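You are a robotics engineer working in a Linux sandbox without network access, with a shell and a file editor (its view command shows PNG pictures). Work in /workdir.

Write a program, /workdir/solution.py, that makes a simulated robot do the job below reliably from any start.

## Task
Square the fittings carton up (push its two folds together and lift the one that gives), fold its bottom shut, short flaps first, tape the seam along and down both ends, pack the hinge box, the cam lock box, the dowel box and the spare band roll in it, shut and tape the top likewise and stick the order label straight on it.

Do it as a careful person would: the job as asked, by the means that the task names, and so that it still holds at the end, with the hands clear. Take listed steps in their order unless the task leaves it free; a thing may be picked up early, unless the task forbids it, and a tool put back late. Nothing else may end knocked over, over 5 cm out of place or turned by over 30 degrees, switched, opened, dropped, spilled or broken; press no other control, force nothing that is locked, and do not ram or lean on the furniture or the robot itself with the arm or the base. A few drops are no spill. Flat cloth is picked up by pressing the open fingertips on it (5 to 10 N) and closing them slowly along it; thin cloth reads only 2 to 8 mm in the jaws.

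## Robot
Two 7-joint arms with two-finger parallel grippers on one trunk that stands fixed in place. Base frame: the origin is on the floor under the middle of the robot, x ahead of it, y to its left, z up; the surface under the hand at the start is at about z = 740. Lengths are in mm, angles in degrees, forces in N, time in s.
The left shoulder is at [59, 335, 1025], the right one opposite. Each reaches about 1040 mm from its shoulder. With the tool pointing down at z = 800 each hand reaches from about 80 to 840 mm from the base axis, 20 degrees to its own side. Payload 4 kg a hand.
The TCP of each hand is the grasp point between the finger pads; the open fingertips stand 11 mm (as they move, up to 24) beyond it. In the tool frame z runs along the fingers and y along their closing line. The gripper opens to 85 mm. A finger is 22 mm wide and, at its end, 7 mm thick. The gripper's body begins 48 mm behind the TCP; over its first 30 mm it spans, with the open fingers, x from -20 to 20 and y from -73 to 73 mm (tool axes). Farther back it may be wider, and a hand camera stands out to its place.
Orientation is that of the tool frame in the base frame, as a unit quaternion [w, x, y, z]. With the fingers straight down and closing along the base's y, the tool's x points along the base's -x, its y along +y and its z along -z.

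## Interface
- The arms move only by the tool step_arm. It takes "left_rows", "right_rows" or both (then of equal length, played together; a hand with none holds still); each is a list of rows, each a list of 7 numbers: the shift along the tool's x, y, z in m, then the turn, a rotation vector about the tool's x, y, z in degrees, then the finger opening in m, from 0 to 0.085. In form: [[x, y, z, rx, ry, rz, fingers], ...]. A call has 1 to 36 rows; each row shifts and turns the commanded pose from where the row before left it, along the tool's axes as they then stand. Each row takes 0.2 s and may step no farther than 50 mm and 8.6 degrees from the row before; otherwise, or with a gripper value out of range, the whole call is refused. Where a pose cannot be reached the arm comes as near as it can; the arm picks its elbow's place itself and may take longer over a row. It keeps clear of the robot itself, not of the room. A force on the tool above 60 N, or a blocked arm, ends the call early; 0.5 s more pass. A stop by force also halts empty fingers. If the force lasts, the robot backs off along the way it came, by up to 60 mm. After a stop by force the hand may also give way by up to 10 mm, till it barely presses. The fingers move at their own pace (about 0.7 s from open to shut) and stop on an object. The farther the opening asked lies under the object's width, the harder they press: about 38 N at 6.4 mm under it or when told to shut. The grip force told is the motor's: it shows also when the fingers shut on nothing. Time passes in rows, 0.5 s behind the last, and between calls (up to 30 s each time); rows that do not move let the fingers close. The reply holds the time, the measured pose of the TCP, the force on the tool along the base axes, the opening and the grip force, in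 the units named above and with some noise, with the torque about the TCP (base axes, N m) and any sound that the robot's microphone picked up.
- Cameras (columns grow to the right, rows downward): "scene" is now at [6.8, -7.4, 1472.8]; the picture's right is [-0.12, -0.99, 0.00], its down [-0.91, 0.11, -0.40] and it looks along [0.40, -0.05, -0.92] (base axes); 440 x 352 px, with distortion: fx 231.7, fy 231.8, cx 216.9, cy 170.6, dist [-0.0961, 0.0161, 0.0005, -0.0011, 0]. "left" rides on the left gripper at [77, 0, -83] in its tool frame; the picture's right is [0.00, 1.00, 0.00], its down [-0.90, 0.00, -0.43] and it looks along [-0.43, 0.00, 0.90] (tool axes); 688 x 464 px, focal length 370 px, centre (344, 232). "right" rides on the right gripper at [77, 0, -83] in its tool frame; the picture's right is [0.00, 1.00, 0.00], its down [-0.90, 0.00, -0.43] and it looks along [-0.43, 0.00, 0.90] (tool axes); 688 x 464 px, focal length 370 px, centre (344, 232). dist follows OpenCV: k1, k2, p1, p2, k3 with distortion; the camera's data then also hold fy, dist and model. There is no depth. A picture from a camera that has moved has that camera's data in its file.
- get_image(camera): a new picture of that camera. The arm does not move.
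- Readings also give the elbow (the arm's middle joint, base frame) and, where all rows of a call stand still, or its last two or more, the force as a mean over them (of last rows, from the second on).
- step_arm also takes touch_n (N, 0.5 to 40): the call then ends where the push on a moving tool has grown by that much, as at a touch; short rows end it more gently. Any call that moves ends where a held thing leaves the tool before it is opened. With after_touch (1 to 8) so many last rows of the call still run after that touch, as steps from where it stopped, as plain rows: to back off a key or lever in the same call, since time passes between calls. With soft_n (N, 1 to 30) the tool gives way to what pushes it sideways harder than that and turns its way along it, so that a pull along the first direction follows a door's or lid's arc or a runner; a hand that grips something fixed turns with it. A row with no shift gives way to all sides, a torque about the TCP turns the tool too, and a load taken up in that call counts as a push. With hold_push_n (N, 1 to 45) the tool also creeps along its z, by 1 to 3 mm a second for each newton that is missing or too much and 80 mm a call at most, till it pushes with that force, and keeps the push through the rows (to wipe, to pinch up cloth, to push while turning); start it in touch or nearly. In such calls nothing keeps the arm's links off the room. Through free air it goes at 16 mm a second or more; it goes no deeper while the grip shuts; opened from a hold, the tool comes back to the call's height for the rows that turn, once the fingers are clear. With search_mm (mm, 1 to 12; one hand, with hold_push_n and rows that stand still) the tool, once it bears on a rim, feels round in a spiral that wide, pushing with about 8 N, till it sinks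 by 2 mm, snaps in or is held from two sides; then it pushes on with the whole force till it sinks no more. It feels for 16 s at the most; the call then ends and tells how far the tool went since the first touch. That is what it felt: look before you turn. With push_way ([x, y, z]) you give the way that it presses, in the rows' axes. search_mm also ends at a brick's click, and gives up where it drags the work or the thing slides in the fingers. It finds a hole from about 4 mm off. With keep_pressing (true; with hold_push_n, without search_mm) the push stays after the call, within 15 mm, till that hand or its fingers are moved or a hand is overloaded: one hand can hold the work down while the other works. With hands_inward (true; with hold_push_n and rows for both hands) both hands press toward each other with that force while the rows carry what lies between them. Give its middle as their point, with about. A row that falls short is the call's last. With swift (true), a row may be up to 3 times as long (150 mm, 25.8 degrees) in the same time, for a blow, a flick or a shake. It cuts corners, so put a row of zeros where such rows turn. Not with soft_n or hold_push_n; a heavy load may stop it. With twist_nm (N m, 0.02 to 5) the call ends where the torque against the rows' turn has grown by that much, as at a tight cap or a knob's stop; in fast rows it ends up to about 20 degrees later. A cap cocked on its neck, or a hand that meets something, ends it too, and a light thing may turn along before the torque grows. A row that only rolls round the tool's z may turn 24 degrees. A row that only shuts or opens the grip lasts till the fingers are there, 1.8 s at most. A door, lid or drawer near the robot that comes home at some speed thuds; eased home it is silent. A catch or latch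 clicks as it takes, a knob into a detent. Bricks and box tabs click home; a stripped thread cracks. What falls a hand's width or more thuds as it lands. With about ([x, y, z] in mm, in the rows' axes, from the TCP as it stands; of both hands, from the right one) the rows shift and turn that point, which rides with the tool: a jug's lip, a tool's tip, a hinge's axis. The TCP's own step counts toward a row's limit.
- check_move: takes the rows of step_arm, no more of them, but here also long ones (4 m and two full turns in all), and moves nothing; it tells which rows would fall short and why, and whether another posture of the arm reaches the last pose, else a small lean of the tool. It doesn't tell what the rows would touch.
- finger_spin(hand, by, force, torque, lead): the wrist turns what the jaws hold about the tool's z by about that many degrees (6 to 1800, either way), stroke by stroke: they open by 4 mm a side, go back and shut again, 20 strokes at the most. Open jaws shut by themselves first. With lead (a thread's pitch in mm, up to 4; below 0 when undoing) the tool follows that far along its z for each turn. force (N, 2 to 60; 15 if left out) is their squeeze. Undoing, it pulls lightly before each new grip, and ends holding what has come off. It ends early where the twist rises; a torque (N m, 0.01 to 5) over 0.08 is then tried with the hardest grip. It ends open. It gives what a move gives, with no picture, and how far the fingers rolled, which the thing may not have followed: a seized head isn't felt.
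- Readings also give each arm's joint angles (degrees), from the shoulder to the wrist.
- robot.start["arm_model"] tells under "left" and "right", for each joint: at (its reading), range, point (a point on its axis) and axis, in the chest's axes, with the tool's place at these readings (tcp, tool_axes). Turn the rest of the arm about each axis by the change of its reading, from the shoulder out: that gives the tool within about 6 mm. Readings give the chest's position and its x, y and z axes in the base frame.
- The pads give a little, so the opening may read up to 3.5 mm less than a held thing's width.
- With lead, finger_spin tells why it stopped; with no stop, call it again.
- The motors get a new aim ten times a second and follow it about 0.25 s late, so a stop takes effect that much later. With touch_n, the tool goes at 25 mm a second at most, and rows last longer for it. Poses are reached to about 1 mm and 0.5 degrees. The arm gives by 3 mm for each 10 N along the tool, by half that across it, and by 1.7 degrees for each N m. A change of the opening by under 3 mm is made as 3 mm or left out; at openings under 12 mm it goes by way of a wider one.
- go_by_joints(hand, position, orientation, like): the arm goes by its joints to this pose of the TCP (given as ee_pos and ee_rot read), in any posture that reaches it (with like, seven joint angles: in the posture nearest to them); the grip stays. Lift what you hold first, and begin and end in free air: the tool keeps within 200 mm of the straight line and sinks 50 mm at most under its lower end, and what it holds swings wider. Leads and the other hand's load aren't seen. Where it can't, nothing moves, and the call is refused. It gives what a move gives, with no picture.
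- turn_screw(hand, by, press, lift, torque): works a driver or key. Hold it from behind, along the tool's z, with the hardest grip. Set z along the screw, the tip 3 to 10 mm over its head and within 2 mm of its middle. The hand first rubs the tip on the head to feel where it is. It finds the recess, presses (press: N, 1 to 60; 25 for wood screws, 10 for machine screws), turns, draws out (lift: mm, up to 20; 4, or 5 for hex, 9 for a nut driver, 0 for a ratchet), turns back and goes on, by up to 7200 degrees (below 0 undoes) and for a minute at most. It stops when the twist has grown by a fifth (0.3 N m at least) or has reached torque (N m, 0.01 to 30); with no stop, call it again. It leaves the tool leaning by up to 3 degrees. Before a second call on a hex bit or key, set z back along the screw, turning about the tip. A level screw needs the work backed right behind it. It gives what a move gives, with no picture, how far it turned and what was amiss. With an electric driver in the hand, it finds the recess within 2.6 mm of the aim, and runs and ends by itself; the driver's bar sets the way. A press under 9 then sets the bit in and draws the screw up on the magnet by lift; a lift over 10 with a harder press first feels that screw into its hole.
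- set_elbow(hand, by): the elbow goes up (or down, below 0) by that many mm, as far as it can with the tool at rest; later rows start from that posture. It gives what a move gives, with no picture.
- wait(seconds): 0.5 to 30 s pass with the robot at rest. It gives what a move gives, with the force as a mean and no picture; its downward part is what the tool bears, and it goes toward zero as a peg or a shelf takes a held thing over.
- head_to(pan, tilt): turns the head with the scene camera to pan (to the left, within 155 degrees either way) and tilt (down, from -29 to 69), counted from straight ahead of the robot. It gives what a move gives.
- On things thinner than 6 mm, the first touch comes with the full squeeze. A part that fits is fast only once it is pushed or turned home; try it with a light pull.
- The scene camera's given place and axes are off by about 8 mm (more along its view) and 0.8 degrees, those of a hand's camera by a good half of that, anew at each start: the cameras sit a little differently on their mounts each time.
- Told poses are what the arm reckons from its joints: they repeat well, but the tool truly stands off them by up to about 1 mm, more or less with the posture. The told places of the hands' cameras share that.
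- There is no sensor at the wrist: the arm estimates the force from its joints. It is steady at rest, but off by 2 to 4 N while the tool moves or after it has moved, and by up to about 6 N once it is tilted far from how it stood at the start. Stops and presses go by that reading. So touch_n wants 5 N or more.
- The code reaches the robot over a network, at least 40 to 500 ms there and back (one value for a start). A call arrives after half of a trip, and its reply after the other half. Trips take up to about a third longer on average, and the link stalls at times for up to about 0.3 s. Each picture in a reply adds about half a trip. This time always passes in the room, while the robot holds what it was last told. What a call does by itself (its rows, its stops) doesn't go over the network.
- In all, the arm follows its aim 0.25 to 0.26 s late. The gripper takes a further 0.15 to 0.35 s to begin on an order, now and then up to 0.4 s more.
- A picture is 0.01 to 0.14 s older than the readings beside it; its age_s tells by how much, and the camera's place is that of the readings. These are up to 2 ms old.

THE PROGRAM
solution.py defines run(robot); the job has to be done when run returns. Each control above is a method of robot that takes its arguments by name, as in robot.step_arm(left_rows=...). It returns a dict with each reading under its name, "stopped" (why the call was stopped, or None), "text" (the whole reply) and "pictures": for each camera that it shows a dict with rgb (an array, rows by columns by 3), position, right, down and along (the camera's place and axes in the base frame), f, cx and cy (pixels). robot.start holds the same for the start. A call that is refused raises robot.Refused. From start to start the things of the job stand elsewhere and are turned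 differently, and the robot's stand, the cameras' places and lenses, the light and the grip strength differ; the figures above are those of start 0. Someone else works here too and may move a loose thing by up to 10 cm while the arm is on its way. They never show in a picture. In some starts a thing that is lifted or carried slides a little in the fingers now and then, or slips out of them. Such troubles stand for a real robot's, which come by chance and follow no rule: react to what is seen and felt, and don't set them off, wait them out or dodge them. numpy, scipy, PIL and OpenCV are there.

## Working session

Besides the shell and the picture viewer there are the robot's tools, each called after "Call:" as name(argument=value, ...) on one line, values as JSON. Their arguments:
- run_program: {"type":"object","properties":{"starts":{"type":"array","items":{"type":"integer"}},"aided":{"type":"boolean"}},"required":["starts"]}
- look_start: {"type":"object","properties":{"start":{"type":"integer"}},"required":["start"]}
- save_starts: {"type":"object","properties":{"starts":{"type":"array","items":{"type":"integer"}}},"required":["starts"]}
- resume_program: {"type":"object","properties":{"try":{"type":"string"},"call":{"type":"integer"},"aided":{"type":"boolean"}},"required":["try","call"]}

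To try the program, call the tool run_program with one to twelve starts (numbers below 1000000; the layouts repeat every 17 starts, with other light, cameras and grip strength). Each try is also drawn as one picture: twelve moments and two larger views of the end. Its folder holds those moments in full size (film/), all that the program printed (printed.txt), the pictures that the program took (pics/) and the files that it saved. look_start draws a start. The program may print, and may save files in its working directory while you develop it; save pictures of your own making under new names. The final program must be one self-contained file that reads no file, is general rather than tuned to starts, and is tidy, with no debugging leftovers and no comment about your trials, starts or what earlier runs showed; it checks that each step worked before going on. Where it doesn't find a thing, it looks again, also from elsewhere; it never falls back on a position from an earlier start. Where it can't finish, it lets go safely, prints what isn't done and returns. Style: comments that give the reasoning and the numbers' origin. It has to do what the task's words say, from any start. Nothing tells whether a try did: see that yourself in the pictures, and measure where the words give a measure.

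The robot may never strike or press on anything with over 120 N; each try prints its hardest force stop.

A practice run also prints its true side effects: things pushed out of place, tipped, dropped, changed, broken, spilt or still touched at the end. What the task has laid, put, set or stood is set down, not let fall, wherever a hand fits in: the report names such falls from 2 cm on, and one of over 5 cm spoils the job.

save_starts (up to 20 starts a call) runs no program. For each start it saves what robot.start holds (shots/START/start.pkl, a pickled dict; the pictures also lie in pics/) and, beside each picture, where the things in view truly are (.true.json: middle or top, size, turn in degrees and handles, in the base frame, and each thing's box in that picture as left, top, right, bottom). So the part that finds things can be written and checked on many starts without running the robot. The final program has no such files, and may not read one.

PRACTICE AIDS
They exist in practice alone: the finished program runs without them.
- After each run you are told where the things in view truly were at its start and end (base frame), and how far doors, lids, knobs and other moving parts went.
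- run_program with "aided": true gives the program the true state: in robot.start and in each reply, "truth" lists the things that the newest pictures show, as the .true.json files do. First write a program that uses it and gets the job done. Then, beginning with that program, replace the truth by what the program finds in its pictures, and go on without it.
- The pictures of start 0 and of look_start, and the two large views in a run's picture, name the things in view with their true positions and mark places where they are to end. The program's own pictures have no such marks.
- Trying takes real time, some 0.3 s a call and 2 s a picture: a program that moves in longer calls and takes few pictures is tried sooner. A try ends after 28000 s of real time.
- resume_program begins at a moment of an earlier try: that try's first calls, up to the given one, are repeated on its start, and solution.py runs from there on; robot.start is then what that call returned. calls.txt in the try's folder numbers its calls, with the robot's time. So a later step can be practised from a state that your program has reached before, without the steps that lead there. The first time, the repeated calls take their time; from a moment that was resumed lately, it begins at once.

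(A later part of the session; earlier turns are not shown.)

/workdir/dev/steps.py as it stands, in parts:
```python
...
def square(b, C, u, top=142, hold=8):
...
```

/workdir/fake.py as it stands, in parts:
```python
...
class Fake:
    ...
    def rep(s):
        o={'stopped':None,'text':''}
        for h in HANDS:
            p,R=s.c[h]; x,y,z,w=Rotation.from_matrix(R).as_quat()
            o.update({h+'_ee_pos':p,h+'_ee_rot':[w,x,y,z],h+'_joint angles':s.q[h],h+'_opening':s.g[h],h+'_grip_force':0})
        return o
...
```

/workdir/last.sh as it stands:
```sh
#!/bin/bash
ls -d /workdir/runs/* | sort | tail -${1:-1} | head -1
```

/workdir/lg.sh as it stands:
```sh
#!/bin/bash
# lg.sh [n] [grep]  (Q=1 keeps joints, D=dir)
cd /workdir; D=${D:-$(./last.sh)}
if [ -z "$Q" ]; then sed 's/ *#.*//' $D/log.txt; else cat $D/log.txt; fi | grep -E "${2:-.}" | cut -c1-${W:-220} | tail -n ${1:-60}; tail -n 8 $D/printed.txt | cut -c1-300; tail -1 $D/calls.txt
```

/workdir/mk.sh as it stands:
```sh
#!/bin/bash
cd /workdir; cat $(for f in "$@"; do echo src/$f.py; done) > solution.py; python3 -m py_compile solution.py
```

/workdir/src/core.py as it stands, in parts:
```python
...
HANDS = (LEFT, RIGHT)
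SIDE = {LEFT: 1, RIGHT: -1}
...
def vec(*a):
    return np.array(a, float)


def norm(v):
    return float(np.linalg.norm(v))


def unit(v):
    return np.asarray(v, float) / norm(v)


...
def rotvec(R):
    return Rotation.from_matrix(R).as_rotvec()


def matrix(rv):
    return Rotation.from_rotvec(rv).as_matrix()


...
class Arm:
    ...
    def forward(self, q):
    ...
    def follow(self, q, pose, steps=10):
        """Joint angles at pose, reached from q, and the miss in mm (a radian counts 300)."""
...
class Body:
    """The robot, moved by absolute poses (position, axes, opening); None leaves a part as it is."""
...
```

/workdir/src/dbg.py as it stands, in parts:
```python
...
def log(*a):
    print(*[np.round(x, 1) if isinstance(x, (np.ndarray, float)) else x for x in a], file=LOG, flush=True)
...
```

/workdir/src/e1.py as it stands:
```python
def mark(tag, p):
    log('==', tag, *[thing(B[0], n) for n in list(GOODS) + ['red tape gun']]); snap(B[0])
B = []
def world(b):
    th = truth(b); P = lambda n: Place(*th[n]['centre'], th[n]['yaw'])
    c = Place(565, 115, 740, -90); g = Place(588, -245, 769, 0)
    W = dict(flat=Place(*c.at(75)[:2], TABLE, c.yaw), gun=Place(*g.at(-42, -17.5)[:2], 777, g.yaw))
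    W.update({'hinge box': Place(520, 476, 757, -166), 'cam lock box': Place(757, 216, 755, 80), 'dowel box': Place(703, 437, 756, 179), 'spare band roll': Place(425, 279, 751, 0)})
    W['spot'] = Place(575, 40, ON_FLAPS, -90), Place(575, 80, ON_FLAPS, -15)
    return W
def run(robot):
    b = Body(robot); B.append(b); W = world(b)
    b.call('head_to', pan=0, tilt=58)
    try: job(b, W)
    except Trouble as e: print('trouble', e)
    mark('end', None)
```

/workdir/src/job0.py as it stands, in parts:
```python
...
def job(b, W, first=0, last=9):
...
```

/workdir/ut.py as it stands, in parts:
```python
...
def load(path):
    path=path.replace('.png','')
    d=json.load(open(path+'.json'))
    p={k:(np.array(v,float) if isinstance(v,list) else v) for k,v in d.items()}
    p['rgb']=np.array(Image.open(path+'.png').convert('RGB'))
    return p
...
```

```bash
cd /workdir; Q=1 W=250 ./lg.sh 100 | cut -d' ' -f1- | sed 's/| [0-9,]* y/| y/; s/ T [-0-9. ]*#/ #/' | awk 'NR>8' | cut -c1-215
```

```text
9 square_up:356 l[550 195 795] e[-0 -1 0] F[-2 -1 0] g0 | y-90 t0 I526,40,818 W 89 . 90 B 0 . 0 0 # [21 53 40 99 -71 72 -124]
10 square_up:357 l[550 285 995] e[-1 -0 0] F[-2 1 -1] g0 | y-90 t0 I526,40,818 W 89 . 90 B 0 . 0 0 # [15 38 50 85 -55 93 -138]
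11 square_up:358 r[553 46 865] e[2 -0 9] F[-1 -6 14] g0 | y-90 t0 I527,69,818 W 135 . 45 B 0 . 0 0 # [21 50 -26 69 14 58 136]
12 square_up:359 | y-90 t0 I527,69,818 W 135 . 45 B 0 . 0 0 #
13 square_up:360 r[552 -67 910] e[0 1 -0] F[1 0 0] g0 | y-90 t0 I527,71,818 W 92 . 88 B 0 . 0 0 # [7 41 -28 79 11 59 146]
14 square_up:361 r[552 -70 924] e[0 1 -1] F[0 -0 -0] g0 | y-90 t0 I527,71,818 W 92 . 88 B 0 . 0 0 # [7 40 -29 78 10 61 147]
15 square_up:362 r[551 -160 985] e[-0 1 0] F[1 -0 -1] g0 | y-90 t0 I527,71,818 W 92 . 88 B 0 . 0 0 # [-5 33 -32 78 8 69 156]
== flip1 hinge [520, 476, 757] y-166.0 t0 dowel [703, 437, 756] y179.0 t0 cam l [757, 216, 755] y80.0 t0 spare [425, 279, 751] y-145.0 t0 red t [588, -245, 769] y0.0 t0
17 carry:413 l[564 230 984] e[-1 -1 0] F[-2 -2 -0] g61 r[564 -132 984] e[-0 0 -0] F[1 -0 -0] g60 | y-90 t0 I527,71,818 W 92 . 88 B 0 0 0 0 # [14 27 34 99 -56 68 -42] [15 25 16 99 -52 54 -56]
18 carry:414 l[559 202 824] e[-1 -1 -1] F[1 2 -2] g61 r[559 -104 824] e[-0 -0 -1] F[2 -1 -0] g60 | y-90 t0 I527,70,818 W 88 . 91 B 0 0 0 0 # [13 51 28 134 -128 75 52] [23 49 16 134 -146 65 54]
19 carry:415 l[560 182 824] e[1 9 -1] F[0 13 -3] g63 r[560 -84 823] e[0 -9 -1] F[1 -14 1] g61 | y-90 t0 I530,49,819 W 90 . 89 B 0 0 0 0 # [17 51 27 135 -133 74 52] [27 49 16 133 -151 62 54]
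20 carry:417 l[582 173 872] e[0 9 1] F[-2 15 2] g62 r[583 -92 874] e[2 -8 4] F[1 -14 7] g61 | y-89 t90 I577,42,906 W 89 . 90 B 0 0 0 0 # [5 69 20 41 -49 112 -95] [7 70 6 38 -43 106 -105]
21 carry:419 l[580 184 871] e[-1 -9 0] F[-1 0 -1] g59 r[580 -104 870] e[-1 9 -1] F[1 2 -0] g57 | y-90 t90 I575,41,906 W 89 . 90 B 0 0 0 0 T 0 . . 0 STOP stopped in row 3 (right hand): the held thing left the tool; t
22 carry:419 l[581 193 871] e[-0 -0 0] F[-0 -0 -2] g59 r[581 -114 870] e[-0 -1 -0] F[0 1 0] g60 | y-90 t90 I575,41,906 W 89 . 90 B 0 0 0 0 # [3 69 20 42 -48 113 -93] [6 69 6 41 -42 106 -102]
23 carry:420 l[572 222 1023] e[-0 1 -0] F[-1 0 0] g59 r[572 -141 1024] e[-1 0 0] F[1 0 -1] g60 | y-90 t90 I575,41,906 W 89 . 90 B 0 0 0 0 # [8 24 22 93 -49 67 -52] [7 22 6 94 -43 56 -65]
== short hinge [520, 476, 757] y-166.0 t0 dowel [703, 437, 756] y179.0 t0 cam l [757, 216, 755] y80.0 t0 spare [425, 279, 751] y-145.0 t0 red t [588, -245, 769] y0.0 t0
25 fold_short_flaps:451 l[575 205 1046] e[-0 0 -0] F[0 -1 2] g0 r[575 -126 1046] e[-0 -1 0] F[0 -2 -0] g0 | y-90 t90 W 89 89 90 B 0 0 0 0 # [20 30 28 70 -29 84 -82] [20 31 13 67 -22 81 -96]
26 fold_short_flaps:452 l[575 186 986] e[-0 1 -0] F[-1 2 -0] g0 r[575 -105 986] e[-0 -0 0] F[1 -0 1] g0 | y-90 t90 W 89 89 90 B 0 0 0 0 # [23 33 28 78 -31 76 -80] [22 34 12 74 -23 72 -95]
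27 fold_short_flaps:453 l[575 106 907] e[0 -2 4] F[-2 -1 4] g0 r[575 -26 906] e[-0 2 2] F[2 1 4] g0 | y-90 t90 W 89 89 90 B 126 123 0 0 # [30 39 25 82 -35 64 -84] [29 41 11 75 -25 61 -100]
28 fold_short_flaps:454 | y-90 t90 W 89 89 90 B 127 123 0 0 #
29 fold_short_flaps:455 l[575 108 955] e[-0 1 0] F[-1 0 -1] g0 r[575 -28 955] e[0 -0 0] F[2 2 -2] g0 | y-90 t90 W 89 89 90 B 76 74 0 0 # [30 36 26 77 -32 70 -87] [29 39 12 70 -23 68 -102]
30 fold_short_flaps:456 l[575 178 1046] e[0 0 1] F[-2 -1 -0] g0 r[575 -98 1045] e[0 -0 0] F[1 1 -1] g0 | y-90 t90 W 89 89 90 B 76 74 0 0 # [23 31 28 69 -29 84 -85] [23 32 13 65 -22 81 -99]
== swing hinge [520, 476, 757] y-166.0 t0 dowel [703, 437, 756] y179.0 t0 cam l [757, 216, 755] y80.0 t0 spare [425, 279, 751] y-145.0 t0 red t -
32 carry:413 l[572 222 1024] e[-0 0 0] F[0 1 -2] g60 r[572 -141 1024] e[-0 -0 0] F[1 -1 0] g60 | y-90 t90 W 89 . 90 B 76 74 0 0 # [7 24 22 93 -49 67 -52] [6 23 5 93 -43 57 -65]
33 carry:414 l[575 193 874] e[0 0 0] F[-2 -0 -1] g60 r[571 -114 873] e[-1 -1 -0] F[2 -1 -0] g60 | y-90 t90 W 89 . 90 B 76 74 0 0 # [8 42 20 90 -52 66 -54] [1 35 -7 109 -66 29 -34]
34 carry:415 l[577 172 874] e[2 8 1] F[-2 13 -1] g61 r[574 -93 873] e[2 -9 0] F[0 -12 -0] g61 | y-89 t90 W 89 . 90 B 76 74 0 0 # [11 42 20 90 -52 64 -56] [5 35 -7 108 -65 28 -37]
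35 carry:417 l[486 157 873] e[-4 4 -1] F[-9 7 -0] g60 r[663 -39 873] e[6 -9 0] F[9 -8 1] g61 | y-47 t90 W 89 . 90 B 76 74 0 0 # [24 24 19 129 -88 28 -60] [8 60 -2 51 -37 75 -40]
36 carry:419 l[471 175 874] e[1 0 0] F[-1 -0 -1] g59 r[677 -52 873] e[-0 -0 -0] F[1 0 0] g60 | y-46 t90 W 89 . 90 B 76 74 0 0 # [22 22 20 132 -90 29 -55] [7 63 -2 45 -36 79 -40]
37 carry:420 l[450 194 1024] e[0 -0 1] F[-1 0 0] g59 r[650 -78 1007] e[-0 -0 -0] F[0 0 -1] g60 | y-46 t90 W 89 . 90 B 76 74 0 0 # [37 -5 21 128 -12 22 -134] [7 56 -1 36 -34 97 -52]
38 carry:413 l[653 165 1013] e[1 0 -1] F[-3 0 1] g59 r[467 -35 1024] e[0 -0 0] F[2 -1 -0] g60 | y-46 t90 W 89 . 90 B 76 74 0 0 # [2 58 10 29 -42 109 -42] [91 11 56 115 1 24 -172]
39 carry:414 l[660 146 873] e[0 0 0] F[-2 -0 1] g59 r[489 -18 875] e[0 0 1] F[1 -1 0] g60 | y-46 t90 W 89 . 90 B 76 74 0 0 # [3 61 8 50 -42 87 -26] [25 28 -11 120 -39 0 -131]
40 carry:415 l[645 135 874] e[7 9 1] F[8 11 -0] g60 r[505 -2 872] e[-5 -4 -2] F[-9 -9 1] g63 | y-47 t90 W 89 . 90 B 76 74 0 0 # [5 58 8 57 -42 82 -25] [29 30 -6 115 -40 4 -131]
41 carry:417 l[598 177 874] e[4 10 1] F[2 11 -1] g60 r[551 -13 873] e[-1 -7 -1] F[-3 -10 -0] g59 | y-15 t90 I575,82,906 W 89 . 90 B 76 74 0 0 # [3 41 11 95 -58 55 -25] [4 40 -23 98 -26 28 -104]
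42 carry:419 l[602 190 874] e[-1 -5 1] F[-0 -0 -1] g59 r[546 -29 875] e[1 5 1] F[1 -0 0] g59 | y-15 t90 I573,81,906 W 89 . 90 B 76 74 0 0 T 0 . 0 0 STOP stopped in row 4 (right hand): the held thing left the tool; t
43 carry:419 l[603 195 873] e[0 0 -0] F[0 -1 -1] g59 r[545 -34 874] e[0 0 0] F[2 -0 -0] g59 | y-15 t90 I573,81,906 W 89 . 90 B 76 74 0 0 # [1 42 11 93 -57 58 -24] [0 39 -25 101 -27 27 -100]
44 carry:420 l[610 222 1023] e[-1 0 -0] F[-4 -0 -2] g59 r[535 -60 1024] e[0 0 1] F[1 -2 0] g59 | y-15 t90 I573,81,906 W 89 . 90 B 76 74 0 0 # [1 34 16 75 -45 80 -46] [2 17 -21 103 -24 32 -104]
== long hinge [520, 476, 757] y-166.0 t0 dowel [703, 437, 756] y179.0 t0 cam l [757, 216, 755] y80.0 t0 spare [425, 279, 751] y-145.0 t0 red t -
46 fold_long_flaps:473 l[589 130 1041] e[0 -0 -1] F[-1 1 0] g85 r[467 -53 1054] e[-0 -1 0] F[2 -0 -1] g0 | y-15 t90 I573,81,906 W 89 89 90 B 76 74 0 0 # [10 37 -12 57 -3 86 86] [14 17 -15 89 -12 61 -128]
47 fold_long_flaps:474 l[583 110 951] e[-0 -1 -0] F[-0 1 2] g85 | y-15 t90 I573,81,906 W 89 89 90 B 76 74 0 0 # [11 40 -12 69 -2 71 85]
48 fold_long_flaps:475 l[584 110 916] e[0 -1 0] F[0 -0 1] g85 | y-15 t90 I573,81,906 W 89 89 90 B 94 95 0 0 # [11 41 -12 72 -2 66 86]
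49 fold_long_flaps:476 r[485 16 1024] e[0 0 -0] F[1 -0 0] g0 | y-15 t90 I573,81,906 W 89 89 90 B 94 95 0 0 # [20 24 -17 84 -7 57 -136]
50 fold_long_flaps:477 r[496 53 936] e[0 1 7] F[1 1 12] g0 | y-15 t90 I573,81,906 W 89 89 90 B 94 94 90 0 # [-14 45 -56 112 -34 5 -92]
51 fold_long_flaps:482 l[583 110 1021] e[0 -1 0] F[-2 -0 0] g85 | y-15 t90 I573,81,906 W 89 89 90 B 90 90 90 0 # [12 37 -11 60 -3 82 84]
52 fold_long_flaps:483 l[537 209 982] e[0 -0 0] F[-2 -1 -1] g0 | y-15 t90 I573,81,906 W 89 89 90 B 90 90 90 0 # [-14 35 -18 80 -19 75 109]
53 fold_long_flaps:484 l[519 135 939] e[2 1 6] F[-1 5 10] g0 | y-15 t90 I572,78,906 W 89 . 90 B 90 90 90 90 # [-6 35 -19 88 -22 62 106]
54 fold_long_flaps:486 | y-15 t90 I572,78,906 W 89 . 90 B 90 90 90 90 #
55 fold_long_flaps:487 l[528 173 1003] e[1 -0 0] F[-2 -1 -1] g0 r[485 14 999] e[0 0 -0] F[1 0 0] g0 | y-15 t90 I572,78,906 W 89 . 90 B 87 87 52 52 # [-10 32 -18 80 -21 75 106] [-22 33 -56 111 -36 19 -95]
56 fold_long_flaps:488 l[546 240 1044] e[1 -0 1] F[-2 -0 2] g0 r[466 -54 1039] e[-0 -0 -0] F[1 -0 -1] g0 | y-15 t90 I572,78,906 W 89 89 90 B 87 87 52 52 # [-16 33 -18 71 -19 86 108] [-39 27 -64 113 -36 30 -93]
== hold hinge [520, 476, 757] y-166.0 t0 dowel [703, 437, 756] y179.0 t0 cam l [757, 216, 755] y80.0 t0 spare [425, 279, 751] y-145.0 t0 red t -
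58 park:319 r[500 -360 1080] e[0 0 -0] F[2 -1 -0] g0 | y-15 t90 I572,78,906 W 89 . 90 B 87 87 52 52 # [-65 16 -75 98 20 59 -14]
59 hold_shut:511 l[499 100 1023] e[1 -1 0] F[-1 -1 -1] g56 | y-15 t90 I572,78,906 W 89 . 90 B 87 87 52 52 # [6 22 -33 89 18 62 152]
60 hold_shut:512 l[500 99 934] e[1 -1 11] F[-4 -1 17] g57 | y-15 t90 I573,79,906 W 89 . 90 B 90 90 90 90 # [10 27 -28 99 23 47 146]
== gun hinge [520, 476, 757] y-166.0 t0 dowel [703, 437, 756] y179.0 t0 cam l [757, 216, 755] y80.0 t0 spare [425, 279, 751] y-145.0 t0 red t -
62 take_gun:544 r[545 -262 977] e[-1 1 -0] F[1 1 -0] g50 | y-15 t90 I573,79,906 W 89 . 90 B 90 . 90 90 # [-23 39 -56 81 32 76 -34]
63 take_gun:545 r[546 -262 827] e[-0 0 -0] F[3 0 -1] g50 | y-15 t90 I573,79,906 W 89 . 90 B 90 . 90 90 # [-20 49 -48 94 42 57 -42]
64 take_gun:546 r[546 -262 776] e[-0 0 -1] F[1 -0 1] g50 | y-15 t90 I573,79,906 W 89 . 90 B 90 . 90 90 # [-18 53 -44 96 46 51 -45]
65 take_gun:547 r[545 -262 777] e[-1 0 -0] F[1 0 0] g22 | y-15 t90 I573,79,906 W 89 . 90 B 90 . 90 90 # [-18 53 -44 96 46 51 -45]
66 take_gun:550 r[546 -263 1077] e[0 -0 -0] F[0 -0 -5] g22 | y-15 t90 I573,79,906 W 89 . 90 B 90 . 90 90 # [-21 35 -58 68 29 92 -30]
== tape hinge [520, 476, 757] y-166.0 t0 dowel [703, 437, 756] y179.0 t0 cam l [757, 216, 755] y80.0 t0 spare [425, 279, 751] y-145.0 t0 red t [589, -245, 1068] y0.0 t1
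68 tape_seam:519 r[759 22 1135] e[1 -0 -2] F[1 -1 -4] g22 | y-15 t90 I573,79,906 W 89 . 90 B 90 . 90 90 # [-19 73 -73 61 -31 37 -81]
69 tape_seam:520 r[745 26 1045] e[1 -0 -1] F[1 -0 -4] g22 | y-15 t90 I573,79,906 W 89 . 90 B 90 . 90 90 # [-21 82 -76 68 -29 32 -71]
70 tape_seam:522 r[718 32 1046] e[4 -3 -1] F[7 -1 -4] g22 | y-15 t90 I573,79,906 W 89 . 90 B 90 . 90 90 # [-24 82 -78 76 -30 26 -67]
71 tape_seam:523 r[658 49 1109] e[0 -1 5] F[2 -1 7] g22 | y-15 t90 I573,78,906 W 89 . 90 B 90 . 90 90 T 0 . 1 0  rip, rip, rip  # [-26 76 -83 87 -35 17 -68]
72 tape_seam:523 r[643 53 1109] e[0 -0 5] F[2 -1 8] g22 | y-15 t90 I573,78,906 W 89 . 90 B 90 . 90 90 T 0 . 1 0  rip  # [-27 77 -85 90 -36 14 -67]
73 tape_seam:527 l[499 100 973] e[0 -0 0] F[-0 -1 -0] g56 | y-15 t90 I573,79,906 W 89 . 90 B 90 . 90 90 T 0 . 1 0 STOP stopped in row 3 (left hand): the held thing left the tool; the commanded pose is now the measur
74 tape_seam:527 l[499 100 973] e[0 -0 0] F[-0 -1 -0] g56 r[642 53 1109] e[-0 -0 5] F[1 0 5] g22 | y-15 t90 I573,78,906 W 89 . 90 B 90 . 90 90 # [8 24 -30 94 20 54 149] [-27 77 -85 90 -36 14 -67]
75 tape_seam:528 l[524 197 974] e[-0 -0 1] F[-2 0 -1] g56 | y-15 t90 I573,78,906 W 89 . 90 B 90 . 90 90 # [-7 23 -32 97 17 52 164]
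76 tape_seam:529 l[596 158 969] e[0 0 -0] F[-2 0 -1] g60 | y-15 t90 I573,78,906 W 89 . 90 B 90 . 90 90 # [-15 49 -23 67 -27 79 110]
77 tape_seam:530 l[592 144 945] e[-0 0 0] F[-1 2 -0] g60 | y-15 t90 I573,78,906 W 89 . 90 B 90 . 90 90 # [-14 50 -24 70 -27 75 112]
78 tape_seam:531 l[592 143 934] e[0 -1 10] F[-3 2 15] g61 | y-15 t90 I573,78,906 W 89 . 90 B 90 . 90 90 # [-14 51 -24 70 -27 74 112]
79 tape_seam:532 r[474 98 1101] e[1 -1 4] F[3 0 6] g22 | y-15 t90 I573,78,906 W 89 . 90 B 90 . 90 90 T 0 . 1 0  rip, rip, rip, rip, rip  # [-24 85 -98 121 -18 -23 -50]
80 tape_seam:532 r[363 128 1071] e[-0 -0 1] F[3 1 2] g22 | y-15 t90 I573,78,906 W 89 . 90 B 90 . 90 90 T 0 . 1 0  rip, rip, rip  # [-12 85 -93 137 -4 -51 -44]
81 tape_seam:533 r[348 132 1005] e[-3 1 -2] F[-2 -0 -3] g22 | y-15 t90 I573,78,906 W 89 . 90 B 90 . 90 90 T 0 . 1 0  rip, rip  # [-9 96 -86 139 6 -55 -42]
82 tape_seam:535 r[375 125 1027] e[-4 1 -0] F[-5 0 -2] g22 | y-15 t90 I573,78,906 W 89 . 90 B 90 . 90 90 T 0 . 1 0  snap  # [-13 95 -92 136 -2 -47 -49]
83 tape_seam:537 r[371 126 1037] e[-1 -1 -1] F[1 -0 -5] g22 | y-15 t90 I573,78,906 W 89 . 90 B 90 . 90 90 # [-12 95 -94 137 -5 -50 -52]
84 tape_seam:538 r[395 119 1156] e[-1 -1 -1] F[1 0 -3] g22 | y-15 t90 I573,78,906 W 89 . 90 B 90 . 90 90 # [-17 78 -108 129 -27 -40 -61]
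85 tape_seam:539 l[592 143 965] e[-1 -0 1] F[-2 1 0] g60 | y-15 t90 I573,78,906 W 89 . 90 B 90 . 90 90 # [-14 49 -24 68 -27 77 110]
== gunback hinge [520, 476, 757] y-166.0 t0 dowel [703, 437, 756] y179.0 t0 cam l [757, 216, 755] y80.0 t0 spare [425, 279, 751] y-145.0 t0 red t [428, 119, 1122] y-17.0 t89
87 lay_gun:554 r[547 -262 1076] e[1 0 -1] F[0 0 -5] g22 | y-15 t90 I573,78,906 W 89 . 90 B 90 . 90 90 # [-21 34 -56 67 28 92 -29]
88 lay_gun:555 r[547 -262 974] e[1 1 152] F[1 0 -0] g0 | y-15 t90 I573,78,906 W 89 . 90 B 90 . 90 90 T 0 . 1 0  thud STOP stopped in row 3 (right hand): the held thing left the tool; the commanded pose is now the me
== end hinge [520, 476, 757] y-166.0 t0 dowel [703, 437, 756] y179.0 t0 cam l [757, 216, 755] y80.0 t0 spare [425, 279, 751] y-145.0 t0 red t [519, -335, 768] y94.0 t175
trouble it slipped out of the fingers
89 255.2 s get_image
```

```bash
cd /workdir
cat > fit.py <<'E'
import fake, re, sys
from fake import *
src=open('/workdir/src/e1.py').read(); ns=dict(vars(fake)); ns['truth']=lambda b:None; exec(src,ns); W0=ns['world'](None)
real=[]
for l in open('/workdir/runs/030_start10/log.txt'):
    m=re.match(r'\d+ (\S+) (.*)\|.*#(.*)',l)
    if not m or 'STOP' in l: continue
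    ps=re.findall(r'([lr])\[([-\d ]+)\]',m[2]); qs=re.findall(r'\[([-\d ]+)\]',m[3])
    for (h,p),q in zip(ps,qs): real.append((h,vec(*p.split()),vec(*q.split()),m[1]))
# record commanded poses
seq={h:[] for h in HANDS}
class Rec(Fake):
    def step_arm(s,touch_n=None,**kw):
        for h in HANDS:
            for r in kw.get(h+'_rows',[]):
                r=np.array(r); p,R=s.c[h]; s.c[h]=(p+R@r[:3]*1000,R@matrix(np.radians(r[3:6]))); s.g[h]=r[6]*1000
                s.q[h],e=s.A[h].follow(s.q[h],s.c[h],5); seq[h].append([s.c[h],None])
            if h+'_rows' in kw: seq[h][-1][1]=True
        return s.rep()
W,ob=world(10); f=Rec(10,ob); q0=dict(f.q); b=Body(f); job(b,W0,0,1)
for h in HANDS:
    rs=[r for r in real if r[0]==h[0]]; i=0
    for e in seq[h]:
        if e[1]:
            e[1]=None
            for j in range(i,min(i+3,len(rs))):
                if norm(rs[j][1]-e[0][0])<16: e[1]=rs[j]; i=j+1; break
pickle.dump((seq,q0),open('/tmp/seq.pkl','wb'))
print({h:sum(e[1] is not None for e in seq[h]) for h in HANDS})
# elbow swivel of the real arm
for h in HANDS:
    A=f.A[h]; o=[]
    for e in seq[h]:
        if e[1] is None: continue
        p,R,P,_=A.forward(e[1][2]); d=unit(P[5]-P[1]); el=P[3]-P[1]; el-=d*(d@el); up=unit(Z-d*d[2]); out=np.cross(up,d)*SIDE[h]
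        o.append('%d'%math.degrees(math.atan2(el@out,el@up)))
    print(h,' '.join(o))
E
python3 fit.py; grep -h "gun\|^[a-z]* \[" runs/025_start10/log.txt | head -8 | cut -c1-200
```

```text
{'left': 44, 'right': 52}
left -39 -39 -40 -30 -30 -15 -20 -19 -17 -17 -9 -15 -16 -15 -15 -15 -9 -12 -12 -7 -7 2 -6 -5 -5 -6 -6 -9 9 9 9 8 11 12 11 11 14 14 14 14 18 19 19 19
right 19 19 19 20 19 20 19 -6 -10 -3 -3 -2 -7 -6 -6 -7 -7 -1 4 4 3 3 2 -11 6 3 15 16 7 5 8 37 29 28 21 36 35 34 34 36 68 74 76 76 78 92 89 92 96 97 94 35
```

```bash
cd /workdir; cat > fit2.py <<'E'
from fake import *
seq,q0=pickle.load(open('/tmp/seq.pkl','rb')); f=Fake(10,{})
def swivel(A,q,h):
    p,R,P,_=A.forward(q); d=unit(P[5]-P[1]); el=P[3]-P[1]; el-=d*(d@el); up=unit(Z-d*d[2]); out=np.cross(up,d)*SIDE[h]
    return math.degrees(math.atan2(el@out,el@up))
def step(A,q,pose,w,c,n=3):
    for k in range(n):
        p,R,P,ax=A.forward(q); miss=np.r_[(pose[0]-p)/300,rotvec(pose[1]@R.T)]
        J=np.vstack([np.cross(ax,p-P).T/300,ax.T]); Wi=np.diag(1/w)
        inv=Wi@J.T@np.linalg.inv(J@Wi@J.T+1e-4*np.eye(6)); dq=inv@miss
        if k==0: dq-=(np.eye(7)-inv@J)@(c*(q/A.limit)**5)
        q=np.clip(q+np.degrees(dq),A.low,A.limit)
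    return q
def test(w,c,show=False):
    E=[]
    for h in HANDS:
        A=f.A[h]; q=q0[h]; o=[]; s0=swivel(A,q,h); n=0
        for pose,r in seq[h]:
            q=step(A,q,pose,w,c); n+=1
            if r is not None:
                s1=swivel(A,r[2],h); e=s1-swivel(A,q,h); E.append(e); o.append('%d/%d'%(s1-s0,e)); q=r[2].copy(); s0=s1; n=0
        if show: print(h,' '.join(o))
    return np.sqrt(np.mean(np.square(E))),np.median(np.abs(E))
print(test(np.ones(7),0,True))
for c in (.03,.1): print(c,test(np.ones(7),c))
for w in ([1,1,1,1,.3,.3,.3],[1,1,1,1,.1,.1,.1],[1,1,1,1,3,3,3],[1,1,1,1,1,1,.1],[3,3,1,1,1,1,1]): print(w,test(vec(*w),0))
E
python3 fit2.py
```

```text
left -1/0 0/0 -1/0 10/0 0/-1 14/0 -4/-7 0/0 2/7 0/0 7/0 -5/0 0/0 0/0 0/0 0/0 6/0 -3/0 0/0 5/0 0/0 9/0 -9/3 1/0 0/0 0/-1 0/0 -2/0 18/0 0/0 0/0 0/0 3/0 0/0 -1/0 0/0 2/0 0/-1 0/0 0/0 4/0 0/0 0/0 0/0
right 4/0 0/0 0/0 0/0 0/0 0/0 0/0 -26/0 -4/-6 7/1 0/0 1/0 -4/0 0/0 0/0 0/0 0/0 5/0 6/0 0/0 -1/0 0/0 0/0 -14/-22 17/0 -2/0 11/0 0/0 -9/0 -1/0 2/0 29/0 -7/0 -1/1 -6/138 15/0 0/0 0/0 0/0 2/0 31/0 6/0 1/0 0/0 2/0 14/0 -3/0 3/0 3/0 1/0 -3/0 -58/3
(np.float64(14.361554941396992), np.float64(0.39663615127977536))
0.03 (np.float64(14.392256636505865), np.float64(0.4756149147123647))
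0.1 (np.float64(14.63080272470685), np.float64(0.9554766928974541))
[1, 1, 1, 1, 0.3, 0.3, 0.3] (np.float64(6.833114577552379), np.float64(1.1013287672985843))
[1, 1, 1, 1, 0.1, 0.1, 0.1] (np.float64(17.133035206034393), np.float64(1.455740016068063))
[1, 1, 1, 1, 3, 3, 3] (np.float64(17.568638634512283), np.float64(0.8168172452916318))
[1, 1, 1, 1, 1, 1, 0.1] (np.float64(5.0251399338049545), np.float64(1.2647436191331058))
[3, 3, 1, 1, 1, 1, 1] (np.float64(14.843918211786557), np.float64(1.4921630834767505))
```

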